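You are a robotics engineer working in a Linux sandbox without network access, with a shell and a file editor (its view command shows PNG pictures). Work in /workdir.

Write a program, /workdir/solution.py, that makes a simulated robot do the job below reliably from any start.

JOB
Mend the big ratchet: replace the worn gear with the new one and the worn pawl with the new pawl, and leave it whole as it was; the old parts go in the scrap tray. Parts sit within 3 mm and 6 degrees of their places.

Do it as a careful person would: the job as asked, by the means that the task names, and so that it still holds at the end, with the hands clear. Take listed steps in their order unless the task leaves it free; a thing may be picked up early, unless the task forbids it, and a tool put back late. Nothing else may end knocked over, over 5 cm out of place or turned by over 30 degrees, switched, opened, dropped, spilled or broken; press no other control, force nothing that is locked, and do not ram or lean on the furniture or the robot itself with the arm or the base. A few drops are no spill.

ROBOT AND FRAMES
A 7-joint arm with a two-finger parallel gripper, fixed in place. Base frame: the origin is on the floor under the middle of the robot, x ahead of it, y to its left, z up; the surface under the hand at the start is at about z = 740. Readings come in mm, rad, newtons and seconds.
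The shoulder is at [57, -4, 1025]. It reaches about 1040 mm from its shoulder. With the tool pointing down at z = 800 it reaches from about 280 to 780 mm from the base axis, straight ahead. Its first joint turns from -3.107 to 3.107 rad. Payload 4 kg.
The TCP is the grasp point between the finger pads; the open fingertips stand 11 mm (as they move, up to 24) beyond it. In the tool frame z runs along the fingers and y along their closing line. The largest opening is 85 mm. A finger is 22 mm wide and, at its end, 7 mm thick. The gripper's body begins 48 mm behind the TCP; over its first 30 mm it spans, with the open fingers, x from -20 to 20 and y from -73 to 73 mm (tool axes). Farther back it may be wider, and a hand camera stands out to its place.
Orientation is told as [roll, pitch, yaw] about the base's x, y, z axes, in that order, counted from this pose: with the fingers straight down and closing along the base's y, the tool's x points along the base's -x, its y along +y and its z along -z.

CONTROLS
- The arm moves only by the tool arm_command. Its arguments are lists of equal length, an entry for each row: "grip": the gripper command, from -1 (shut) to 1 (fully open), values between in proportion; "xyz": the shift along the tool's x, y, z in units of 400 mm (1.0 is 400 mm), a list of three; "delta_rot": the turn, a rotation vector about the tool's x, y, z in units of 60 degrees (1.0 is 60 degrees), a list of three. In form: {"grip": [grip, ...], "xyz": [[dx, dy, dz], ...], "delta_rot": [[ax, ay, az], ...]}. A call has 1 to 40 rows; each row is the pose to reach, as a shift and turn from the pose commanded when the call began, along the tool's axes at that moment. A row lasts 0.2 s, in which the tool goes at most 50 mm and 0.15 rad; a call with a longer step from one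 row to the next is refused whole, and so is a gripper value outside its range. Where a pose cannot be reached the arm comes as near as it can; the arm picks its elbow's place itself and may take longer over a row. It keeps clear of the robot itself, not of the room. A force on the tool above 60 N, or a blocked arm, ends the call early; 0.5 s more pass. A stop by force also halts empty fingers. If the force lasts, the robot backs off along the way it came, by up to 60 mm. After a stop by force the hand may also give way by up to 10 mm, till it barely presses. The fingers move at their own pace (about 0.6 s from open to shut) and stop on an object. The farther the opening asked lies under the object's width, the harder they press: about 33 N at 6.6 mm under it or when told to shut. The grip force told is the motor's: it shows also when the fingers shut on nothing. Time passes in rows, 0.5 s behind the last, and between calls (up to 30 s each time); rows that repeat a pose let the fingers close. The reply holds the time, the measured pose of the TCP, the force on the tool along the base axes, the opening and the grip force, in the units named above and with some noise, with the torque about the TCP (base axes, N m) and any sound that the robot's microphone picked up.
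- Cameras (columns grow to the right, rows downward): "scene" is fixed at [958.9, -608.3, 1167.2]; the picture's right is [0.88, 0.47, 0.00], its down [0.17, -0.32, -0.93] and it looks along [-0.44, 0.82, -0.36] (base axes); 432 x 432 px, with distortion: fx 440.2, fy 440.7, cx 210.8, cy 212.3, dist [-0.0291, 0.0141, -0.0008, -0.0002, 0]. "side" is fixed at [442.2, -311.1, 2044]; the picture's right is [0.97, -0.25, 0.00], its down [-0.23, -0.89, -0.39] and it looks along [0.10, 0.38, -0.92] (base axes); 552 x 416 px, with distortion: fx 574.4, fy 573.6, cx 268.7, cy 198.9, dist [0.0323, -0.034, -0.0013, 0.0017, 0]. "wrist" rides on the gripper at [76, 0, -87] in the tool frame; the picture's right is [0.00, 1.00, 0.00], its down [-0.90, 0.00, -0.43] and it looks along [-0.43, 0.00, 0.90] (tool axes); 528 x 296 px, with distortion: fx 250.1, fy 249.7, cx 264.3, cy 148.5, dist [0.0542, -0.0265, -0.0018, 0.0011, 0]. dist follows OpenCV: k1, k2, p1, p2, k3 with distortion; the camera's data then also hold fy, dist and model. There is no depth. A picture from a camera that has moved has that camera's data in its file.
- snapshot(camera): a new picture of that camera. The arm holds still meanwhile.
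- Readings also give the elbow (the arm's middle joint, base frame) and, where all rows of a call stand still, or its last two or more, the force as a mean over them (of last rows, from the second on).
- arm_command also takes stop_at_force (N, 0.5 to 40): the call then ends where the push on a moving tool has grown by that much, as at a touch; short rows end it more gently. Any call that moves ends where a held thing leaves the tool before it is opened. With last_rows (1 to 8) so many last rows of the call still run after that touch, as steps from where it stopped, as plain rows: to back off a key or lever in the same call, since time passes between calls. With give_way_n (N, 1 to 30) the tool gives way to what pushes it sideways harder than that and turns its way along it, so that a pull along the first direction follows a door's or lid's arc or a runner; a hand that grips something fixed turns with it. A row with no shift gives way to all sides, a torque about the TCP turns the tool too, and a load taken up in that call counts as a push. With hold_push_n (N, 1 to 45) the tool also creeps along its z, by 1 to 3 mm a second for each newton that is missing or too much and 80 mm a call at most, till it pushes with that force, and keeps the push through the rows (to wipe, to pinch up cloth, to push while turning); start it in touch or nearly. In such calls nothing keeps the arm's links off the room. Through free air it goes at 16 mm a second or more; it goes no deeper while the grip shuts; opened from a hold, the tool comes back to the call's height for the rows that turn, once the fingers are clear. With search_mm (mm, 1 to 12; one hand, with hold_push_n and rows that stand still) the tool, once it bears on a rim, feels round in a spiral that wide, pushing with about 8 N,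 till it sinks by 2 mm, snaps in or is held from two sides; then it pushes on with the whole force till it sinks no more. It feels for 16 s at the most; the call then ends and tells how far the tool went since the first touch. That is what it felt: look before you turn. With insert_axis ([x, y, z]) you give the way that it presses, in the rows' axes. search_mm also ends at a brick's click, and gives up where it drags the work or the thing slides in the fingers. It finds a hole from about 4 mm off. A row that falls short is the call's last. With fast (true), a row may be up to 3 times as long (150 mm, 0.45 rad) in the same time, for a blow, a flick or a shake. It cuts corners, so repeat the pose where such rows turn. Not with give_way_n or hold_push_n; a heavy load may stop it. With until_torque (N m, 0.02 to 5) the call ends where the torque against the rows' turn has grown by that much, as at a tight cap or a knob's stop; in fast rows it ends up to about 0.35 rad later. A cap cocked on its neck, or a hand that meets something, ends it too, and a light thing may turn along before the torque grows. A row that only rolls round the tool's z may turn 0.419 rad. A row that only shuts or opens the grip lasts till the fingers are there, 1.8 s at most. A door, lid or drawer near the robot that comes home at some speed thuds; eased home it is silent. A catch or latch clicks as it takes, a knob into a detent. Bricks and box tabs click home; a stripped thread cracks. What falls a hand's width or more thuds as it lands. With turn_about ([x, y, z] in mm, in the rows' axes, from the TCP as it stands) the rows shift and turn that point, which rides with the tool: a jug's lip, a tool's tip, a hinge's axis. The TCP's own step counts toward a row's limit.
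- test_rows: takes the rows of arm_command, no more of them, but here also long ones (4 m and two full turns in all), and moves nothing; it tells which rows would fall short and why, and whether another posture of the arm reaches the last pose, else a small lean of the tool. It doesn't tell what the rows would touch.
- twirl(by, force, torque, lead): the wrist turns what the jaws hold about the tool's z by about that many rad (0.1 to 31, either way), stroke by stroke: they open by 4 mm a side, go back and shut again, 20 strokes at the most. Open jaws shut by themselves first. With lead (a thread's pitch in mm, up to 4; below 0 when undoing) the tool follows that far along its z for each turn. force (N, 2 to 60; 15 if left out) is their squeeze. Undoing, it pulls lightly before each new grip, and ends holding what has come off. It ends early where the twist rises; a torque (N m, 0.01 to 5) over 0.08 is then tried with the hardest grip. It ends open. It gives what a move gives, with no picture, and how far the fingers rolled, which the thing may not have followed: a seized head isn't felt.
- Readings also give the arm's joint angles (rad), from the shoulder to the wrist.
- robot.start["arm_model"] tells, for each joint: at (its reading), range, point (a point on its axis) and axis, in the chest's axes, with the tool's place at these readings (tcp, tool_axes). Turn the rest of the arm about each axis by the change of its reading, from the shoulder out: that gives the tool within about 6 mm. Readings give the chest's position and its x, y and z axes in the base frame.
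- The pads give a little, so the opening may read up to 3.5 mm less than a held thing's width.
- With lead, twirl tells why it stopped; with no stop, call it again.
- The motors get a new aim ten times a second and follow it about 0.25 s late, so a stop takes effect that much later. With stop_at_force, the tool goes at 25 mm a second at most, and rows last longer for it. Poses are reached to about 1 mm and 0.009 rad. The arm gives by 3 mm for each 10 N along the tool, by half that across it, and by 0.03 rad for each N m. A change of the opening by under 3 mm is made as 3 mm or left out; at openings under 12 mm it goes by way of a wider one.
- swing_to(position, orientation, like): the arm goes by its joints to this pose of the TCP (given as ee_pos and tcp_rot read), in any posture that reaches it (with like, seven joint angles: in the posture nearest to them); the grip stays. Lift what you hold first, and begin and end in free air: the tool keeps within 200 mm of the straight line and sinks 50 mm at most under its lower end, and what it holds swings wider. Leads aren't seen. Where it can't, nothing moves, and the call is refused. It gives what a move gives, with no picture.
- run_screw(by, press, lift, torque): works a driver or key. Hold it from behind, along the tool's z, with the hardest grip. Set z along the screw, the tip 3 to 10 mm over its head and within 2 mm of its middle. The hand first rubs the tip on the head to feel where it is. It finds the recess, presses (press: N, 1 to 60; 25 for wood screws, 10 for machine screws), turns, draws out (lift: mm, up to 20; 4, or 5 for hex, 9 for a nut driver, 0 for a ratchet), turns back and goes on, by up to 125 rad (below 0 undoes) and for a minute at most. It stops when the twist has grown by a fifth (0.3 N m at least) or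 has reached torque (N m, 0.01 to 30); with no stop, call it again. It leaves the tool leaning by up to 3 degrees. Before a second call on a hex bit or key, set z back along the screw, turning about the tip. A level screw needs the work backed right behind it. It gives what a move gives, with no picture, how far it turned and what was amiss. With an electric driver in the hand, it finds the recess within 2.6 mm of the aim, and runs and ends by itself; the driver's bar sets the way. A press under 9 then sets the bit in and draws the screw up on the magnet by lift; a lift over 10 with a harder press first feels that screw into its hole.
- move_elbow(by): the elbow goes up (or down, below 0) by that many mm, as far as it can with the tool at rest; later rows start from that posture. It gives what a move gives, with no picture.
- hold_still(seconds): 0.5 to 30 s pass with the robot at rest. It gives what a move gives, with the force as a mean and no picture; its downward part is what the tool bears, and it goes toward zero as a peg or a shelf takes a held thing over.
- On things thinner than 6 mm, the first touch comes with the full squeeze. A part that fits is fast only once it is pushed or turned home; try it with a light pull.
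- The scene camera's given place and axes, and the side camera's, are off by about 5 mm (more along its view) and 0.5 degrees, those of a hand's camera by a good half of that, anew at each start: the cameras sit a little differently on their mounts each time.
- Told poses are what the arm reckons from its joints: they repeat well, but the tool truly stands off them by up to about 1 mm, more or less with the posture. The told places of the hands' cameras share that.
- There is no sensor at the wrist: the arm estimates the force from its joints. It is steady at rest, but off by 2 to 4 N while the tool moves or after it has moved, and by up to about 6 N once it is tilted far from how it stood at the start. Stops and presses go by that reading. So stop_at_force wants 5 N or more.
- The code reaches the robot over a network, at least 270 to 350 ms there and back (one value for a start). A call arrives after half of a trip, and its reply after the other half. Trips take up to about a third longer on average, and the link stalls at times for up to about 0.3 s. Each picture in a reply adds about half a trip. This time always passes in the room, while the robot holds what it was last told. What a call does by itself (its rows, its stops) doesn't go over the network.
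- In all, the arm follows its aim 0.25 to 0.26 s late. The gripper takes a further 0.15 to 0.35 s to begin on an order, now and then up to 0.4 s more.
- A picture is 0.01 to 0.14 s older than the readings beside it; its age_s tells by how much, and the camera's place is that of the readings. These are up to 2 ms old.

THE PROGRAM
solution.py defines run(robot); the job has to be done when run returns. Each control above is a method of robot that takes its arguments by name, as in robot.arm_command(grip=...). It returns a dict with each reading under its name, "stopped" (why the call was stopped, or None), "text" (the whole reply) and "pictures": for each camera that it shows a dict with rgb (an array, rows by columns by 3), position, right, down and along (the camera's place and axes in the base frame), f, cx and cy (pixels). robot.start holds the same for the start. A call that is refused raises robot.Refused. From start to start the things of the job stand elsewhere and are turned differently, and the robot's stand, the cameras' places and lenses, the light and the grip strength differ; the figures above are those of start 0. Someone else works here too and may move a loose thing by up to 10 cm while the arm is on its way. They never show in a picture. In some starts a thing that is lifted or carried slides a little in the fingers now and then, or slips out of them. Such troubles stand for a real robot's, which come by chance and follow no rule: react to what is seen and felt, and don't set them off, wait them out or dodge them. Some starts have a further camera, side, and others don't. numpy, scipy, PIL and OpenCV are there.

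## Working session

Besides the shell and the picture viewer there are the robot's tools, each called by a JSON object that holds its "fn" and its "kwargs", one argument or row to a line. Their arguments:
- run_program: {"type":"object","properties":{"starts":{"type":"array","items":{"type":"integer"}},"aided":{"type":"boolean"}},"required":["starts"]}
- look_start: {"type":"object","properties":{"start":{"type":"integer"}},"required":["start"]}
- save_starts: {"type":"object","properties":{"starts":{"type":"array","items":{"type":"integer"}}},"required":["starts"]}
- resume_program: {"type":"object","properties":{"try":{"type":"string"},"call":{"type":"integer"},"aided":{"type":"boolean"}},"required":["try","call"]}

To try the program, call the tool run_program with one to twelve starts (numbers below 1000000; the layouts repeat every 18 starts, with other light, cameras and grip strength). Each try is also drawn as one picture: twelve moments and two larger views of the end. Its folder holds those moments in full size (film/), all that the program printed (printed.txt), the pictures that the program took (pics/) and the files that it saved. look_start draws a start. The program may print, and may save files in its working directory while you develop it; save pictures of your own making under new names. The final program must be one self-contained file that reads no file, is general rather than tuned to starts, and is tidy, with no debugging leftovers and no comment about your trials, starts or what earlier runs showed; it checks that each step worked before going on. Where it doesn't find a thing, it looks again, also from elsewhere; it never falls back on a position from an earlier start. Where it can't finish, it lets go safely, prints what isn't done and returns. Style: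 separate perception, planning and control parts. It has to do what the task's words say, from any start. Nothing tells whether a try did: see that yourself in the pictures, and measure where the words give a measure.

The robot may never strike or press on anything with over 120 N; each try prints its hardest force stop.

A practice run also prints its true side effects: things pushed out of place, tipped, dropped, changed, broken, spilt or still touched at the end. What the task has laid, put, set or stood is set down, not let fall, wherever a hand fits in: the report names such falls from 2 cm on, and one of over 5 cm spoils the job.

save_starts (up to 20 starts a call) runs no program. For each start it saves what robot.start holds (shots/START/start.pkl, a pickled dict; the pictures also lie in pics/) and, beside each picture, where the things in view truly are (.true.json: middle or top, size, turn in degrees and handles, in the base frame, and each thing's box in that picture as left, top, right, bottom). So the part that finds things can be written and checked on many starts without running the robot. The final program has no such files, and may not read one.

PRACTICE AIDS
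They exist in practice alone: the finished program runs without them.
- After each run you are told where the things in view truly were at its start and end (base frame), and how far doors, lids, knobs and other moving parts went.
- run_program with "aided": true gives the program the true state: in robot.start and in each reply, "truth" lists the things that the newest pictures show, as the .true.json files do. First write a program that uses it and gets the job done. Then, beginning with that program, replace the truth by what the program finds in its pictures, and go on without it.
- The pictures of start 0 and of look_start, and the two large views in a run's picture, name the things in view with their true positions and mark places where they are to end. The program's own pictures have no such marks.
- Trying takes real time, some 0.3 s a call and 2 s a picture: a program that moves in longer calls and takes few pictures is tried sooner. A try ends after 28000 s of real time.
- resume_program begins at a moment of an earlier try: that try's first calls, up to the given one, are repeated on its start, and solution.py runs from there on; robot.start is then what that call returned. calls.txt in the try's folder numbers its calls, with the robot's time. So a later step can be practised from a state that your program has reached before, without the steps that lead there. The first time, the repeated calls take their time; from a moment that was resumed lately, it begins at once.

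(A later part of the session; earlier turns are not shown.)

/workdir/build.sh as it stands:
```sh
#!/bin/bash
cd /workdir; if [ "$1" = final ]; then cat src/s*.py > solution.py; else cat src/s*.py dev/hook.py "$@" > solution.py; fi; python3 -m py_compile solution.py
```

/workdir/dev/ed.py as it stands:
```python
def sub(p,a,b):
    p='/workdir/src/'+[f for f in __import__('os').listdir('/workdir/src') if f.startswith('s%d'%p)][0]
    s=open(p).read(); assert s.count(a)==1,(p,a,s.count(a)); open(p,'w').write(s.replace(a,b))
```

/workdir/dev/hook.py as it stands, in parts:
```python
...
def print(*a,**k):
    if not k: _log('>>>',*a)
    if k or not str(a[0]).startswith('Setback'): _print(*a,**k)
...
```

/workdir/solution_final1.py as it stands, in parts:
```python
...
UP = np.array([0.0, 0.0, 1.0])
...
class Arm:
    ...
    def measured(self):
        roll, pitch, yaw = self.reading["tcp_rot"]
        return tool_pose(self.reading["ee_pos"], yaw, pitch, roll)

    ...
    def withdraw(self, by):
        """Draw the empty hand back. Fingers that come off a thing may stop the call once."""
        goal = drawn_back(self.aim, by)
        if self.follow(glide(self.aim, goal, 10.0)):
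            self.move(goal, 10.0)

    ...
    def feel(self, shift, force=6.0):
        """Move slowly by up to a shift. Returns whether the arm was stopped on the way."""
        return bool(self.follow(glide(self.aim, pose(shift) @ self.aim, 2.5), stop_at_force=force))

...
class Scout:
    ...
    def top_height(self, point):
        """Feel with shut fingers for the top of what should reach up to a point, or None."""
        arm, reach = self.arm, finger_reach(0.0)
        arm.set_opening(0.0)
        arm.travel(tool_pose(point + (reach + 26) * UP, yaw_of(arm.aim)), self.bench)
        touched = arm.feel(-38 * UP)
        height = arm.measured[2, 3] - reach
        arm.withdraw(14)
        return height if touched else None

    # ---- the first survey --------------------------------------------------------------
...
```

{"fn": "run_program", "kwargs": {
  "starts": [2028],
  "aided": true
}}

```text
start 2028: the program ran to its end; ended at 293 s after 119 calls; force stops 0; side effects: none; picture: runs/032_start2028/film.png
truly, at the start (base frame, mm): new pawl middle [473.0, 317.0, 761.0], turned -16.0 degrees; new gear middle [478.0, 412.0, 765.0], turned -122.0 degrees; ratchet cover middle [409.0, 235.0, 780.0], turned -45.0 degrees; worn gear middle [400.0, 244.0, 782.0], turned -45.0 degrees; worn pawl middle [422.0, 222.0, 778.0], turned -45.0 degrees; scrap tray top [283.0, 325.0, 744.0], turned -45.0 degrees
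truly, at the end (base frame, mm): new pawl middle [421.0, 222.0, 778.0], turned -45.0 degrees; new gear middle [399.0, 244.0, 782.0], turned -45.0 degrees; ratchet cover middle [409.0, 235.0, 780.0], turned -45.0 degrees; worn gear middle [263.0, 305.0, 769.0], turned -60.0 degrees; worn pawl middle [305.0, 348.0, 765.0], turned -60.0 degrees; scrap tray top [283.0, 325.0, 744.0], turned -45.0 degrees; scrap tray middle [283.0, 325.0, 756.0], turned -45.0 degrees; leaflet middle [723.0, 411.0, 873.0], turned -44.0 degrees
The ratchet is mended.
```

```bash
cd /workdir; ./build.sh final; cmp solution.py solution_final1.py && echo restored; d=$(ls -d runs/032_*); sed -n 1,200p $d/log.txt | cut -c1-190 | grep -v cands | sed -n 8,45p; sed -n 70,78p $d/joints.txt | sed -E 's/arm_command \[[^]]*\]//' | cut -c1-200; grep -h " top " runs/029_*/log.txt | awk '{print $4}' | sort -n | uniq -c | tr '\n' ';'
```

```text
restored
#36 t95 grasped worn gear 18.8 lean 0 True
#39 t105 lower worn gear True 0.2 pitch 0 ERR [ 0.1  1.  -1.1] TRUE y-60.0 t0
#42 t108 confirm worn gear [263.3 305.2 742.9] y-60.0 t0.2 e0.63 ERR [ 0.4  0.2 -1.1] TRUE y-60.0 t0
#47 t121 grasped worn pawl 12.0 lean 0 True
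#50 t131 lower worn pawl True -0.2 pitch 0 ERR [ 0.8  0.2 -1.6] TRUE y-60.0 t0
#53 t135 confirm worn pawl [305.8 347.5 742.9] y-59.9 t0.2 e0.65 ERR [ 0.4  0.2 -0.6] TRUE y-60.0 t0
#57 t144 calibrated [399.3 244.4 738.9] y-45.1 t0.0 [0.69, 0.66, 0.64, 0.6, 0.72, 0.7, 0.74, 0.68]
#59 t148 standing new pawl 1 [473.9 317.3 738.9] y-15.8 t0.0 e0.56 c0.92 ERR [ 0.1  0.6 -0.6] TRUE y-16.0 t0
#61 t153 standing new pawl 2 [473.8 317.1 738.9] y-16.0 t0.0 e0.55 c0.88 ERR [ 0.1  0.3 -0.6] TRUE y-16.0 t0
#63 t160 confirm new pawl [473.9 317.1 738.9] y-16.1 t0.0 e0.62 ERR [ 0.1  0.3 -0.6] TRUE y-16.0 t0
#67 t170 grasped new pawl 12.0 lean 0 True
#70 t180 lower new pawl True 0.2 pitch 0 ERR [ 1.  -0.4 -1.6] TRUE y-45.0 t0
#75 t190 top 0.1
#77 t194 standing new gear 1 [478.3 411.8 738.9] y58.7 t0.0 e0.62 c0.95 ERR [ 0.3 -0.2 -1.1] TRUE y-122.0 t0
#79 t199 standing new gear 2 [478.1 411.8 738.9] y58.6 t0.0 e0.61 c0.93 ERR [ 0.1 -0.2 -1.1] TRUE y-122.0 t0
#81 t202 confirm new gear [478.1 411.9 738.9] y57.7 t0.0 e0.61 ERR [ 0.1 -0.1 -1.1] TRUE y-122.0 t0
#85 t212 grasped new gear 18.8 lean 0 True
#88 t224 lower new gear True 0.1 pitch 0 ERR [ 0.3  0.4 -1.1] TRUE y-45.0 t0
#93 t235 top 0.0
#95 t237 standing cover 1 [519.8 271.4 738.9] y-59.8 t0.0 e0.87 c0.96 ERR [ 0.3  0.1 -1.1] TRUE y-60.0 t0
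#97 t243 standing cover 2 [519.5 271.2 738.9] y-59.5 t0.0 e0.83 c0.95 ERR [ 0.1  0.  -1.1] TRUE y-60.0 t0
#99 t249 confirm cover [519.4 271.2 738.9] y-59.6 t0.0 e0.87 ERR [ 0.  -0.1 -1.1] TRUE y-60.0 t0
#103 t258 grasped cover 54.8 lean 0 True
#107 t270 lower cover True 0.7 pitch 0 ERR [-0.5  0.2 -2.1] TRUE y-45.0 t0
#116 t288   !  ['heard: snap'] [407.1, 239.5, 806.8] 33.2 [0.4, -0.7, 16.6]
#117 t289   ! stopped in row 4: the held thing left the tool; the commanded pose is  [] [406.3, 238.1, 824.0] 34.0 [-0.5, 0.9, -0.3]
#119 t293 >>> The ratchet is mended.
#119 t293 END cpu 14
87  [399.7, 244.1, 859.5] [-0.003, 0.007, -0.791] [285.1, 39.0, 1378.1] [1.5, 0.8, -4.2] 18.8
88  [399.1, 243.9, 810.8] [-0.001, 0.003, -0.791] [311.0, 57.9, 1358.1] [0.3, 1.2, -4.0] 18.8
89  [399.1, 243.8, 810.8] [-0.001, 0.003, -0.791] [311.0, 57.9, 1358.1] [-0.1, 1.4, -1.9] 32.5
90  [399.5, 244.0, 850.8] [-0.002, 0.003, -0.792] [290.0, 42.2, 1375.1] [0.0, 1.6, -1.7] 32.5
91  [399.7, 244.1, 856.7] [-0.002, 0.004, -0.791] [287.2, 39.9, 1377.1] [-1.7, -1.0, 0.6] 0.0
92  [399.4, 244.6, 830.8] [-0.002, 0.004, -0.791] [301.1, 49.8, 1366.8] [-0.6, 0.3, 2.3] 0.0
93  [399.2, 244.1, 844.9] [-0.002, 0.004, -0.791] [293.0, 43.9, 1373.0] [1.0, -0.4, -1.5] 0.0
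94  [549.0, 218.9, 834.3] [0.002, -0.002, -1.043] [360.1, 37.2, 1317.1] [0.2, -1.2, -1.0] 85.2
96  [486.0, 236.4, 834.2] [-0.002, 0.002, -2.617] [296.1, 103.8, 1357.0] [0.8, 0.5, -2.1] 85.2
      1 -2.6;      1 -1.9;      1 -1.6;      1 -0.9;      7 -0.2;      6 -0.1;     11 0.0;      3 0.1;      2 0.3;      1 0.5;      1 1.8;      1 2.2;
```

```bash
cd /workdir; cat > solution.py <<'E'
def run(robot):
    print(robot.start["text"][:700])
    print([ (t["name"], t.get("centre")) for t in robot.start.get("truth", [])])
E
```

```text
(no output)
```

{"fn": "resume_program", "kwargs": {
  "try": "031_start2028",
  "call": 76,
  "aided": true
}}

```text
start 2028: the program ran to its end; ended at 191 s after 0 calls; force stops 0; side effects: none; picture: runs/033_start2028/film.png
truly, at the start (base frame, mm): new pawl middle [473.0, 317.0, 761.0], turned -16.0 degrees; new gear middle [478.0, 412.0, 765.0], turned -122.0 degrees; ratchet cover middle [409.0, 235.0, 780.0], turned -45.0 degrees; worn gear middle [400.0, 244.0, 782.0], turned -45.0 degrees; worn pawl middle [422.0, 222.0, 778.0], turned -45.0 degrees; scrap tray top [283.0, 325.0, 744.0], turned -45.0 degrees
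truly, at the end (base frame, mm): new pawl middle [422.0, 222.0, 778.0], turned -45.0 degrees; new gear middle [478.0, 412.0, 765.0], turned -122.0 degrees; ratchet cover middle [527.0, 261.0, 744.0], turned -60.0 degrees; worn gear middle [264.0, 305.0, 769.0], turned -60.0 degrees; worn pawl middle [304.0, 350.0, 765.0], turned -60.0 degrees; scrap tray top [283.0, 325.0, 744.0], turned -45.0 degrees; scrap tray middle [283.0, 325.0, 756.0], turned -45.0 degrees; leaflet middle [723.0, 411.0, 873.0], turned -44.0 degrees
time_s: 190.8
ee_pos: [422.1, 220.1, 834.4]
tcp_rot: [0.002, 0.002, -0.792]
force: [0.7, 0.3, -1.6]
wrist_torque: [0.21, -0.03, -0.06]
opening: 0.0
finger_force: 24.8
joint angles: [0.173, 0.623, -0.539, 1.873, 0.445, 0.764, 1.393]
elbow: [300.0, 36.1, 1368.1]
joints allow a turn about the tool's z of: [5.934, -2.269]
chest position: [-0.1, 0.0, 1024.8]
chest axes: [[1.0, 0.0, 0.0], [0.0, 1.0, 0.0], [0.0, 0.0, 1.0]]
stopped in row 8: the force on the tool changed by as much as was asked; the commanded pose now lies on the row's line, as far along as the tool got
[('new pawl', [422.0, 222.0, 778.0]), ('new gear', [478.0, 412.0, 765.0]), ('ratchet cover', [527.0, 261.0, 744.0]), ('worn gear', [264.0, 305.0, 769.0]), ('worn pawl', [304.0, 350.0, 765.0]), ('scrap tray', None), ('scrap tray', [283.0, 325.0, 756.0]), ('leaflet', [723.0, 411.0, 873.0])]
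```

```bash
cd /workdir; ./build.sh final; cmp solution.py solution_final1.py && echo restored; grep -B1 -E " top (-[1-9]|-0\.[5-9]|[1-9]|0\.[5-9]|None)" runs/02[5-9]_*/log.txt | grep -v "^--" | sed -E 's/runs\///; s/\/log.txt//' | cut -c1-110 | grep -A1 lower | head -40
```

```text
restored
```

```bash
cd /workdir; python3 - <<'E'
exec(open('/workdir/dev/ed.py').read())
sub(5,'''        """Feel with shut fingers for the top of what should reach up to a point, or None."""
''','''        """Feel with shut fingers for the top of what should reach up to a point, or None.

        The force is an estimate that can jump in free air, so two touches have to agree.
        """
''')
sub(5,'''        touched = arm.feel(-38 * UP)
        height = arm.measured[2, 3] - reach
        arm.withdraw(14)
        return height if touched else None
''','''        last_touch, height = np.inf, None
        while height is None and arm.feel((point[2] + reach - 14 - arm.aim[2, 3]) * UP):
            touch = arm.measured[2, 3] - reach
            if last_touch - touch < 1:
                height = last_touch
            last_touch = touch
        arm.withdraw(16)
        return height
''')
E
./build.sh final; diff solution.py solution_final1.py; cp solution.py solution_final2.py
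```

```text
1400,1403c1400
<         """Feel with shut fingers for the top of what should reach up to a point, or None.
< 
<         The force is an estimate that can jump in free air, so two touches have to agree.
<         """
---
>         """Feel with shut fingers for the top of what should reach up to a point, or None."""
1407,1414c1404,1407
<         last_touch, height = np.inf, None
<         while height is None and arm.feel((point[2] + reach - 14 - arm.aim[2, 3]) * UP):
<             touch = arm.measured[2, 3] - reach
<             if last_touch - touch < 1:
<                 height = last_touch
<             last_touch = touch
<         arm.withdraw(16)
<         return height
---
>         touched = arm.feel(-38 * UP)
>         height = arm.measured[2, 3] - reach
>         arm.withdraw(14)
>         return height if touched else None
```

{"fn": "run_program", "kwargs": {
  "starts": [3006,3007,3008,3009,3010,3011,3012,3013,3014,3015,3016,3017]
}}

```text
start 3006: the program ran to its end; ended at 288 s after 121 calls; force stops 0; side effects: none; picture: runs/034_start3006/film.png
truly, at the start (base frame, mm): new pawl middle [553.0, 202.0, 761.0], turned -145.0 degrees; new gear middle [507.0, 455.0, 765.0], turned -103.0 degrees; ratchet cover middle [479.0, 164.0, 780.0], turned -45.0 degrees; worn gear middle [470.0, 173.0, 782.0], turned -45.0 degrees; worn pawl middle [492.0, 151.0, 778.0], turned -45.0 degrees; scrap tray top [354.0, 255.0, 744.0], turned -45.0 degrees; scrap tray middle [354.0, 255.0, 756.0], turned -45.0 degrees
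truly, at the end (base frame, mm): new pawl middle [493.0, 151.0, 778.0], turned -45.0 degrees; new gear middle [470.0, 173.0, 782.0], turned -45.0 degrees; ratchet cover middle [479.0, 164.0, 780.0], turned -45.0 degrees; worn gear middle [334.0, 233.0, 769.0], turned -30.0 degrees; worn pawl middle [375.0, 276.0, 765.0], turned -30.0 degrees; scrap tray top [354.0, 255.0, 744.0], turned -45.0 degrees; scrap tray middle [354.0, 255.0, 756.0], turned -45.0 degrees; leaflet middle [822.0, 403.0, 873.0], turned -44.0 degrees
The ratchet is mended.

start 3007: the program ran to its end; ended at 315 s after 129 calls; force stops 0; side effects: none; picture: runs/034_start3007/film.png
truly, at the start (base frame, mm): new pawl middle [664.0, 401.0, 761.0], turned 106.0 degrees; new gear middle [520.0, 497.0, 765.0], turned 90.0 degrees; ratchet cover middle [550.0, 305.0, 780.0], turned -45.0 degrees; worn gear middle [541.0, 315.0, 782.0], turned -45.0 degrees; worn pawl middle [563.0, 292.0, 778.0], turned -45.0 degrees; scrap tray top [424.0, 396.0, 744.0], turned -45.0 degrees
truly, at the end (base frame, mm): new pawl middle [564.0, 292.0, 778.0], turned -45.0 degrees; new gear middle [541.0, 315.0, 782.0], turned 45.0 degrees; ratchet cover middle [550.0, 305.0, 780.0], turned -45.0 degrees; worn gear middle [406.0, 375.0, 769.0], turned -60.0 degrees; worn pawl middle [450.0, 417.0, 765.0], turned -59.0 degrees; scrap tray top [424.0, 396.0, 744.0], turned -45.0 degrees; scrap tray middle [424.0, 396.0, 756.0], turned -45.0 degrees; leaflet middle [896.0, 532.0, 873.0], turned -49.0 degrees
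The ratchet is mended.

start 3008: the program ran to its end; ended at 350 s after 144 calls; force stops 0; side effects: none; picture: runs/034_start3008/film.png
truly, at the start (base frame, mm): new pawl middle [644.0, 110.0, 761.0], turned -137.0 degrees; new gear middle [537.0, 338.0, 765.0], turned -67.0 degrees; ratchet cover middle [479.0, 164.0, 780.0], turned -45.0 degrees; worn gear middle [470.0, 173.0, 782.0], turned -45.0 degrees; worn pawl middle [492.0, 151.0, 778.0], turned -45.0 degrees; scrap tray top [354.0, 255.0, 744.0], turned -45.0 degrees; scrap tray middle [354.0, 255.0, 756.0], turned -45.0 degrees; work shorts middle [158.0, 653.0, 743.0], its own corners (two of the hem, then the upper outer ends) [[214.0, 260.0, 746.0], [-235.0, 709.0, 746.0], [188.0, 964.0, 747.0], [466.0, 685.0, 750.0]], the middle of its top edge [329.0, 824.0, 743.0], 100% lying open
truly, at the end (base frame, mm): new pawl middle [493.0, 151.0, 778.0], turned -45.0 degrees; new gear middle [471.0, 174.0, 782.0], turned -135.0 degrees; ratchet cover middle [479.0, 164.0, 780.0], turned -45.0 degrees; worn gear middle [332.0, 235.0, 769.0], turned -60.0 degrees; worn pawl middle [376.0, 275.0, 765.0], turned -60.0 degrees; scrap tray top [352.0, 256.0, 744.0], turned -45.0 degrees; scrap tray middle [352.0, 256.0, 756.0], turned -45.0 degrees; leaflet middle [765.0, 449.0, 873.0], turned -44.0 degrees
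Setback: the held thing left the tool
The ratchet is mended.

start 3009: the program ran to its end; ended at 312 s after 137 calls; force stops 0; side effects: none; picture: runs/034_start3009/film.png
truly, at the start (base frame, mm): new pawl middle [477.0, 544.0, 761.0], turned -9.0 degrees; new gear middle [462.0, 362.0, 765.0], turned -22.0 degrees; ratchet cover middle [409.0, 306.0, 780.0], turned -45.0 degrees; worn gear middle [399.0, 315.0, 782.0], turned -45.0 degrees; worn pawl middle [422.0, 292.0, 778.0], turned -45.0 degrees; scrap tray top [283.0, 396.0, 744.0], turned -45.0 degrees; scrap tray middle [283.0, 396.0, 756.0], turned -45.0 degrees; leaflet middle [714.0, 547.0, 873.0], turned -42.0 degrees
truly, at the end (base frame, mm): new pawl middle [422.0, 292.0, 778.0], turned -46.0 degrees; new gear middle [399.0, 314.0, 782.0], turned 45.0 degrees; ratchet cover middle [409.0, 306.0, 780.0], turned -45.0 degrees; worn gear middle [264.0, 374.0, 769.0], turned -30.0 degrees; worn pawl middle [306.0, 417.0, 765.0], turned -29.0 degrees; scrap tray top [283.0, 396.0, 744.0], turned -45.0 degrees; scrap tray middle [283.0, 396.0, 756.0], turned -45.0 degrees; leaflet middle [714.0, 547.0, 873.0], turned -42.0 degrees
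The ratchet is mended.

start 3010: the program ran to its end; ended at 319 s after 145 calls; force stops 0; side effects: none; picture: runs/034_start3010/film.png
truly, at the start (base frame, mm): new pawl middle [568.0, 140.0, 761.0], turned -44.0 degrees; new gear middle [563.0, 293.0, 765.0], turned -146.0 degrees; ratchet cover middle [479.0, 164.0, 780.0], turned -45.0 degrees; worn gear middle [470.0, 173.0, 782.0], turned -45.0 degrees; worn pawl middle [492.0, 151.0, 778.0], turned -45.0 degrees; scrap tray top [354.0, 255.0, 744.0], turned -45.0 degrees; scrap tray middle [354.0, 255.0, 756.0], turned -45.0 degrees; work shorts middle [158.0, 653.0, 743.0], its own corners (two of the hem, then the upper outer ends) [[214.0, 260.0, 746.0], [-235.0, 709.0, 746.0], [188.0, 964.0, 747.0], [466.0, 685.0, 750.0]], the middle of its top edge [329.0, 824.0, 743.0], 100% lying open
truly, at the end (base frame, mm): new pawl middle [492.0, 150.0, 778.0], turned -46.0 degrees; new gear middle [470.0, 173.0, 782.0], turned 135.0 degrees; ratchet cover middle [479.0, 164.0, 780.0], turned -45.0 degrees; worn gear middle [334.0, 232.0, 769.0], turned -60.0 degrees; worn pawl middle [375.0, 276.0, 765.0], turned -60.0 degrees; scrap tray top [354.0, 255.0, 744.0], turned -45.0 degrees; scrap tray middle [354.0, 255.0, 756.0], turned -45.0 degrees; leaflet middle [809.0, 382.0, 873.0], turned -45.0 degrees
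The ratchet is mended.

start 3011: the program ran to its end; ended at 289 s after 122 calls; force stops 0; side effects: none; picture: runs/034_start3011/film.png
truly, at the start (base frame, mm): new pawl middle [517.0, 359.0, 761.0], turned -1.0 degrees; new gear middle [554.0, 286.0, 765.0], turned 33.0 degrees; ratchet cover middle [409.0, 306.0, 780.0], turned -45.0 degrees; worn gear middle [399.0, 315.0, 782.0], turned -45.0 degrees; worn pawl middle [422.0, 292.0, 778.0], turned -45.0 degrees; scrap tray top [283.0, 396.0, 744.0], turned -45.0 degrees; scrap tray middle [283.0, 396.0, 756.0], turned -45.0 degrees; leaflet middle [560.0, 556.0, 873.0], turned -34.0 degrees
truly, at the end (base frame, mm): new pawl middle [422.0, 292.0, 778.0], turned -46.0 degrees; new gear middle [399.0, 315.0, 782.0], turned -45.0 degrees; ratchet cover middle [409.0, 306.0, 780.0], turned -46.0 degrees; worn gear middle [264.0, 374.0, 769.0], turned -60.0 degrees; worn pawl middle [305.0, 417.0, 765.0], turned -60.0 degrees; scrap tray top [283.0, 396.0, 744.0], turned -45.0 degrees; scrap tray middle [283.0, 396.0, 756.0], turned -45.0 degrees; leaflet middle [560.0, 556.0, 873.0], turned -34.0 degrees
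The ratchet is mended.

start 3012: the program ran to its end; ended at 305 s after 125 calls; force stops 0; side effects: none; picture: runs/034_start3012/film.png
truly, at the start (base frame, mm): new pawl middle [640.0, 280.0, 761.0], turned -113.0 degrees; new gear middle [452.0, 508.0, 765.0], turned -96.0 degrees; ratchet cover middle [479.0, 306.0, 780.0], turned -45.0 degrees; worn gear middle [470.0, 315.0, 782.0], turned -45.0 degrees; worn pawl middle [492.0, 292.0, 778.0], turned -45.0 degrees; scrap tray top [353.0, 396.0, 744.0], turned -45.0 degrees
truly, at the end (base frame, mm): new pawl middle [493.0, 292.0, 778.0], turned -45.0 degrees; new gear middle [471.0, 315.0, 782.0], turned -135.0 degrees; ratchet cover middle [479.0, 306.0, 780.0], turned -45.0 degrees; worn gear middle [333.0, 377.0, 769.0], turned -60.0 degrees; worn pawl middle [376.0, 419.0, 765.0], turned -59.0 degrees; scrap tray top [354.0, 396.0, 744.0], turned -45.0 degrees; scrap tray middle [354.0, 396.0, 756.0], turned -45.0 degrees; leaflet middle [770.0, 467.0, 873.0], turned -33.0 degrees
The ratchet is mended.

start 3013: the program ran to its end; ended at 308 s after 132 calls; force stops 0; side effects: none; picture: runs/034_start3013/film.png
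truly, at the start (base frame, mm): new pawl middle [612.0, 208.0, 761.0], turned -178.0 degrees; new gear middle [542.0, 338.0, 765.0], turned 149.0 degrees; ratchet cover middle [479.0, 235.0, 780.0], turned -45.0 degrees; worn gear middle [470.0, 244.0, 782.0], turned -45.0 degrees; worn pawl middle [492.0, 222.0, 778.0], turned -45.0 degrees; scrap tray top [353.0, 325.0, 744.0], turned -45.0 degrees; scrap tray middle [353.0, 325.0, 756.0], turned -45.0 degrees
truly, at the end (base frame, mm): new pawl middle [493.0, 222.0, 778.0], turned -45.0 degrees; new gear middle [471.0, 244.0, 782.0], turned -135.0 degrees; ratchet cover middle [479.0, 235.0, 780.0], turned -45.0 degrees; worn gear middle [336.0, 306.0, 769.0], turned -60.0 degrees; worn pawl middle [380.0, 346.0, 765.0], turned -62.0 degrees; scrap tray top [354.0, 325.0, 744.0], turned -45.0 degrees; scrap tray middle [354.0, 325.0, 756.0], turned -45.0 degrees; leaflet middle [773.0, 454.0, 873.0], turned -49.0 degrees
Setback: the held thing left the tool
The ratchet is mended.

start 3014: the program ran to its end; ended at 288 s after 126 calls; force stops 0; side effects: none; picture: runs/034_start3014/film.png
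truly, at the start (base frame, mm): new pawl middle [478.0, 412.0, 761.0], turned -76.0 degrees; new gear middle [341.0, 213.0, 765.0], turned 43.0 degrees; ratchet cover middle [373.0, 270.0, 780.0], turned -45.0 degrees; worn gear middle [364.0, 279.0, 782.0], turned -45.0 degrees; worn pawl middle [386.0, 257.0, 778.0], turned -45.0 degrees; scrap tray top [247.0, 361.0, 744.0], turned -45.0 degrees; scrap tray middle [247.0, 361.0, 756.0], turned -45.0 degrees; leaflet middle [735.0, 427.0, 873.0], turned -50.0 degrees
truly, at the end (base frame, mm): new pawl middle [386.0, 257.0, 778.0], turned -46.0 degrees; new gear middle [364.0, 280.0, 782.0], turned -46.0 degrees; ratchet cover middle [373.0, 270.0, 780.0], turned -45.0 degrees; worn gear middle [228.0, 340.0, 769.0], turned -60.0 degrees; worn pawl middle [272.0, 382.0, 765.0], turned -60.0 degrees; scrap tray top [247.0, 361.0, 744.0], turned -45.0 degrees; scrap tray middle [247.0, 361.0, 756.0], turned -45.0 degrees; leaflet middle [735.0, 427.0, 873.0], turned -50.0 degrees
The ratchet is mended.

start 3015: the program ran to its end; ended at 304 s after 129 calls; force stops 0; side effects: none; picture: runs/034_start3015/film.png
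truly, at the start (base frame, mm): new pawl middle [362.0, 291.0, 761.0], turned 75.0 degrees; new gear middle [343.0, 162.0, 765.0], turned -123.0 degrees; ratchet cover middle [409.0, 235.0, 780.0], turned -45.0 degrees; worn gear middle [400.0, 244.0, 782.0], turned -45.0 degrees; worn pawl middle [422.0, 222.0, 778.0], turned -45.0 degrees; scrap tray top [445.0, 380.0, 744.0], turned -122.0 degrees; scrap tray middle [445.0, 380.0, 756.0], turned -122.0 degrees
truly, at the end (base frame, mm): new pawl middle [422.0, 222.0, 778.0], turned -45.0 degrees; new gear middle [399.0, 244.0, 782.0], turned -135.0 degrees; ratchet cover middle [409.0, 235.0, 780.0], turned -46.0 degrees; worn gear middle [422.0, 397.0, 769.0], turned -30.0 degrees; worn pawl middle [473.0, 365.0, 765.0], turned -30.0 degrees; scrap tray top [445.0, 380.0, 744.0], turned -122.0 degrees; scrap tray middle [445.0, 380.0, 756.0], turned -122.0 degrees; leaflet middle [733.0, 438.0, 873.0], turned -44.0 degrees
The ratchet is mended.

start 3016: the program ran to its end; ended at 313 s after 130 calls; force stops 0; side effects: none; picture: runs/034_start3016/film.png
truly, at the start (base frame, mm): new pawl middle [414.0, 377.0, 761.0], turned -177.0 degrees; new gear middle [520.0, 405.0, 765.0], turned 80.0 degrees; ratchet cover middle [373.0, 270.0, 780.0], turned -45.0 degrees; worn gear middle [364.0, 279.0, 782.0], turned -45.0 degrees; worn pawl middle [386.0, 257.0, 778.0], turned -45.0 degrees; scrap tray top [247.0, 361.0, 744.0], turned -45.0 degrees; scrap tray middle [247.0, 361.0, 756.0], turned -45.0 degrees; leaflet middle [708.0, 494.0, 873.0], turned -47.0 degrees
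truly, at the end (base frame, mm): new pawl middle [387.0, 257.0, 778.0], turned -44.0 degrees; new gear middle [365.0, 279.0, 782.0], turned 45.0 degrees; ratchet cover middle [373.0, 270.0, 780.0], turned -45.0 degrees; worn gear middle [228.0, 339.0, 769.0], turned -30.0 degrees; worn pawl middle [270.0, 382.0, 765.0], turned -30.0 degrees; scrap tray top [247.0, 361.0, 744.0], turned -45.0 degrees; scrap tray middle [247.0, 361.0, 756.0], turned -45.0 degrees; leaflet middle [708.0, 494.0, 873.0], turned -47.0 degrees
The ratchet is mended.

start 3017: the program ran to its end; ended at 309 s after 138 calls; force stops 0; side effects: none; picture: runs/034_start3017/film.png
truly, at the start (base frame, mm): new pawl middle [218.0, 498.0, 761.0], turned 36.0 degrees; new gear middle [358.0, 551.0, 765.0], turned -16.0 degrees; ratchet cover middle [273.0, 405.0, 780.0], turned 0.0 degrees; worn gear middle [260.0, 405.0, 782.0], turned 0.0 degrees; worn pawl middle [292.0, 405.0, 778.0], turned 0.0 degrees; scrap tray top [120.0, 380.0, 744.0], turned 0.0 degrees; scrap tray middle [120.0, 380.0, 756.0], turned 0.0 degrees; work shorts middle [-300.0, 523.0, 743.0], its own corners (two of the hem, then the upper outer ends) [[17.0, 285.0, 746.0], [-617.0, 285.0, 746.0], [-498.0, 765.0, 747.0], [-105.0, 764.0, 750.0]], the middle of its top edge [-300.0, 765.0, 743.0], 100% lying open
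truly, at the end (base frame, mm): new pawl middle [292.0, 405.0, 778.0], turned -1.0 degrees; new gear middle [260.0, 405.0, 782.0], turned -90.0 degrees; ratchet cover middle [273.0, 405.0, 780.0], turned 0.0 degrees; worn gear middle [122.0, 411.0, 769.0], turned 0.0 degrees; worn pawl middle [122.0, 350.0, 765.0], turned 0.0 degrees; scrap tray top [120.0, 380.0, 744.0], turned 0.0 degrees; scrap tray middle [120.0, 380.0, 756.0], turned 0.0 degrees; leaflet middle [304.0, 781.0, 873.0], turned -10.0 degrees
The ratchet is mended.
```

{"fn": "run_program", "kwargs": {
  "starts": [3018,3019,3020,3021,3022,3023]
}}

```text
start 3018: the program ran to its end; ended at 299 s after 123 calls; force stops 0; side effects: none; picture: runs/035_start3018/film.png
truly, at the start (base frame, mm): new pawl middle [473.0, 317.0, 761.0], turned -16.0 degrees; new gear middle [478.0, 412.0, 765.0], turned -122.0 degrees; ratchet cover middle [409.0, 235.0, 780.0], turned -45.0 degrees; worn gear middle [399.0, 244.0, 782.0], turned -45.0 degrees; worn pawl middle [422.0, 222.0, 778.0], turned -45.0 degrees; scrap tray top [283.0, 325.0, 744.0], turned -45.0 degrees
truly, at the end (base frame, mm): new pawl middle [421.0, 222.0, 778.0], turned -45.0 degrees; new gear middle [400.0, 244.0, 782.0], turned -45.0 degrees; ratchet cover middle [409.0, 235.0, 780.0], turned -45.0 degrees; worn gear middle [266.0, 305.0, 769.0], turned -60.0 degrees; worn pawl middle [308.0, 348.0, 765.0], turned -59.0 degrees; scrap tray top [283.0, 325.0, 744.0], turned -45.0 degrees; scrap tray middle [283.0, 325.0, 756.0], turned -45.0 degrees; leaflet middle [723.0, 411.0, 873.0], turned -44.0 degrees
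The ratchet is mended.

start 3019: the program ran to its end; ended at 297 s after 129 calls; force stops 0; side effects: none; picture: runs/035_start3019/film.png
truly, at the start (base frame, mm): new pawl middle [602.0, 347.0, 761.0], turned -49.0 degrees; new gear middle [445.0, 489.0, 765.0], turned -61.0 degrees; ratchet cover middle [515.0, 270.0, 780.0], turned -45.0 degrees; worn gear middle [506.0, 279.0, 782.0], turned -45.0 degrees; worn pawl middle [528.0, 257.0, 778.0], turned -45.0 degrees; scrap tray top [389.0, 361.0, 744.0], turned -45.0 degrees; scrap tray middle [389.0, 361.0, 756.0], turned -45.0 degrees
truly, at the end (base frame, mm): new pawl middle [528.0, 258.0, 778.0], turned -46.0 degrees; new gear middle [505.0, 280.0, 782.0], turned -135.0 degrees; ratchet cover middle [515.0, 270.0, 780.0], turned -45.0 degrees; worn gear middle [371.0, 341.0, 769.0], turned -60.0 degrees; worn pawl middle [414.0, 382.0, 765.0], turned -60.0 degrees; scrap tray top [389.0, 361.0, 744.0], turned -45.0 degrees; scrap tray middle [389.0, 361.0, 756.0], turned -45.0 degrees; leaflet middle [799.0, 438.0, 873.0], turned -56.0 degrees
The ratchet is mended.

start 3020: the program ran to its end; ended at 294 s after 124 calls; force stops 0; side effects: none; picture: runs/035_start3020/film.png
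truly, at the start (base frame, mm): new pawl middle [540.0, 327.0, 761.0], turned -16.0 degrees; new gear middle [493.0, 382.0, 765.0], turned 125.0 degrees; ratchet cover middle [479.0, 235.0, 780.0], turned -45.0 degrees; worn gear middle [470.0, 244.0, 782.0], turned -45.0 degrees; worn pawl middle [492.0, 222.0, 778.0], turned -45.0 degrees; scrap tray top [354.0, 325.0, 744.0], turned -45.0 degrees; scrap tray middle [354.0, 325.0, 756.0], turned -45.0 degrees; work shorts middle [158.0, 723.0, 743.0], its own corners (two of the hem, then the upper outer ends) [[214.0, 331.0, 746.0], [-235.0, 779.0, 746.0], [188.0, 1034.0, 747.0], [466.0, 756.0, 750.0]], the middle of its top edge [329.0, 894.0, 743.0], 100% lying open
truly, at the end (base frame, mm): new pawl middle [492.0, 222.0, 778.0], turned -45.0 degrees; new gear middle [470.0, 245.0, 782.0], turned 45.0 degrees; ratchet cover middle [479.0, 235.0, 780.0], turned -45.0 degrees; worn gear middle [334.0, 305.0, 769.0], turned -60.0 degrees; worn pawl middle [378.0, 346.0, 765.0], turned -60.0 degrees; scrap tray top [354.0, 325.0, 744.0], turned -45.0 degrees; scrap tray middle [354.0, 325.0, 756.0], turned -45.0 degrees; leaflet middle [797.0, 438.0, 873.0], turned -34.0 degrees
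The ratchet is mended.

start 3021: the program ran to its end; ended at 313 s after 134 calls; force stops 0; side effects: none; picture: runs/035_start3021/film.png
truly, at the start (base frame, mm): new pawl middle [660.0, 315.0, 761.0], turned -19.0 degrees; new gear middle [597.0, 415.0, 765.0], turned -72.0 degrees; ratchet cover middle [515.0, 270.0, 780.0], turned -45.0 degrees; worn gear middle [506.0, 279.0, 782.0], turned -45.0 degrees; worn pawl middle [528.0, 257.0, 778.0], turned -45.0 degrees; scrap tray top [389.0, 361.0, 744.0], turned -45.0 degrees; scrap tray middle [389.0, 361.0, 756.0], turned -45.0 degrees
truly, at the end (base frame, mm): new pawl middle [528.0, 257.0, 778.0], turned -45.0 degrees; new gear middle [505.0, 280.0, 782.0], turned -135.0 degrees; ratchet cover middle [515.0, 270.0, 780.0], turned -45.0 degrees; worn gear middle [369.0, 339.0, 769.0], turned -30.0 degrees; worn pawl middle [412.0, 382.0, 765.0], turned -31.0 degrees; scrap tray top [389.0, 361.0, 744.0], turned -45.0 degrees; scrap tray middle [389.0, 361.0, 756.0], turned -45.0 degrees; leaflet middle [782.0, 578.0, 873.0], turned -48.0 degrees
The ratchet is mended.

start 3022: the program ran to its end; ended at 306 s after 129 calls; force stops 0; side effects: none; picture: runs/035_start3022/film.png
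truly, at the start (base frame, mm): new pawl middle [640.0, 226.0, 761.0], turned -131.0 degrees; new gear middle [507.0, 455.0, 765.0], turned -126.0 degrees; ratchet cover middle [550.0, 235.0, 780.0], turned -45.0 degrees; worn gear middle [541.0, 244.0, 782.0], turned -45.0 degrees; worn pawl middle [563.0, 222.0, 778.0], turned -45.0 degrees; scrap tray top [424.0, 325.0, 744.0], turned -45.0 degrees
truly, at the end (base frame, mm): new pawl middle [563.0, 222.0, 778.0], turned -45.0 degrees; new gear middle [541.0, 244.0, 782.0], turned -45.0 degrees; ratchet cover middle [550.0, 235.0, 780.0], turned -45.0 degrees; worn gear middle [406.0, 306.0, 769.0], turned -30.0 degrees; worn pawl middle [450.0, 347.0, 765.0], turned -30.0 degrees; scrap tray top [424.0, 325.0, 744.0], turned -45.0 degrees; scrap tray middle [424.0, 325.0, 756.0], turned -45.0 degrees; leaflet middle [849.0, 422.0, 873.0], turned -32.0 degrees
The ratchet is mended.

start 3023: the program ran to its end; ended at 360 s after 145 calls; force stops 0; side effects: none; picture: runs/035_start3023/film.png
truly, at the start (base frame, mm): new pawl middle [707.0, 336.0, 761.0], turned 76.0 degrees; new gear middle [651.0, 313.0, 765.0], turned 49.0 degrees; ratchet cover middle [515.0, 270.0, 780.0], turned -45.0 degrees; worn gear middle [506.0, 279.0, 782.0], turned -45.0 degrees; worn pawl middle [528.0, 257.0, 778.0], turned -45.0 degrees; scrap tray top [389.0, 361.0, 744.0], turned -45.0 degrees; scrap tray middle [389.0, 361.0, 756.0], turned -45.0 degrees
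truly, at the end (base frame, mm): new pawl middle [528.0, 258.0, 778.0], turned -45.0 degrees; new gear middle [506.0, 280.0, 782.0], turned 135.0 degrees; ratchet cover middle [515.0, 270.0, 780.0], turned -45.0 degrees; worn gear middle [371.0, 341.0, 769.0], turned -30.0 degrees; worn pawl middle [415.0, 381.0, 765.0], turned -30.0 degrees; scrap tray top [389.0, 361.0, 744.0], turned -45.0 degrees; scrap tray middle [389.0, 361.0, 756.0], turned -45.0 degrees; leaflet middle [758.0, 588.0, 873.0], turned -45.0 degrees
Setback: the held thing left the tool
The ratchet is mended.
```

```bash
cd /workdir; cmp solution.py solution_final2.py && echo same; cat runs/03[45]_*/printed.txt | sort | uniq -c; python3 - <<'E'
import cv2,glob,numpy as np
t=[]
for d in sorted(glob.glob('runs/03[45]_*')):
    f=cv2.imread(d+'/film.png'); i=cv2.resize(f[600:1000,120:520],(240,240),interpolation=cv2.INTER_AREA)
    last=sorted(glob.glob(d+'/film/*.png'))[-1]; i=cv2.resize(cv2.imread(last),(260,260),interpolation=cv2.INTER_AREA)
    cv2.putText(i,d[-4:],(4,18),0,0.6,(0,255,255),2); t.append(i)
cv2.imwrite('dev/ends.png',np.vstack([np.hstack(t[i:i+6]) for i in range(0,18,6)]))
E
```

```text
same
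      3 Setback: the held thing left the tool
     18 The ratchet is mended.
```

View /workdir/dev/ends.png

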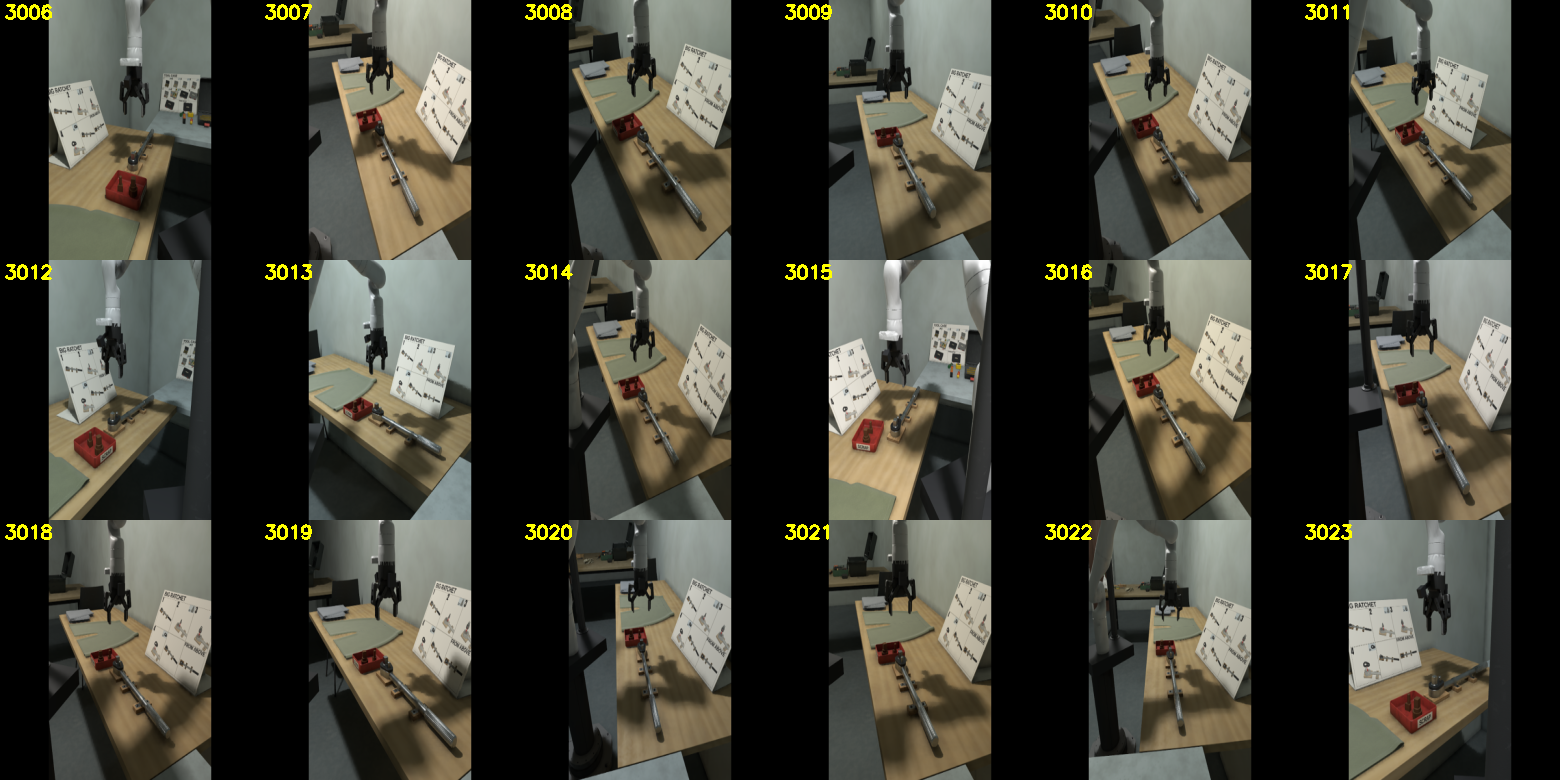

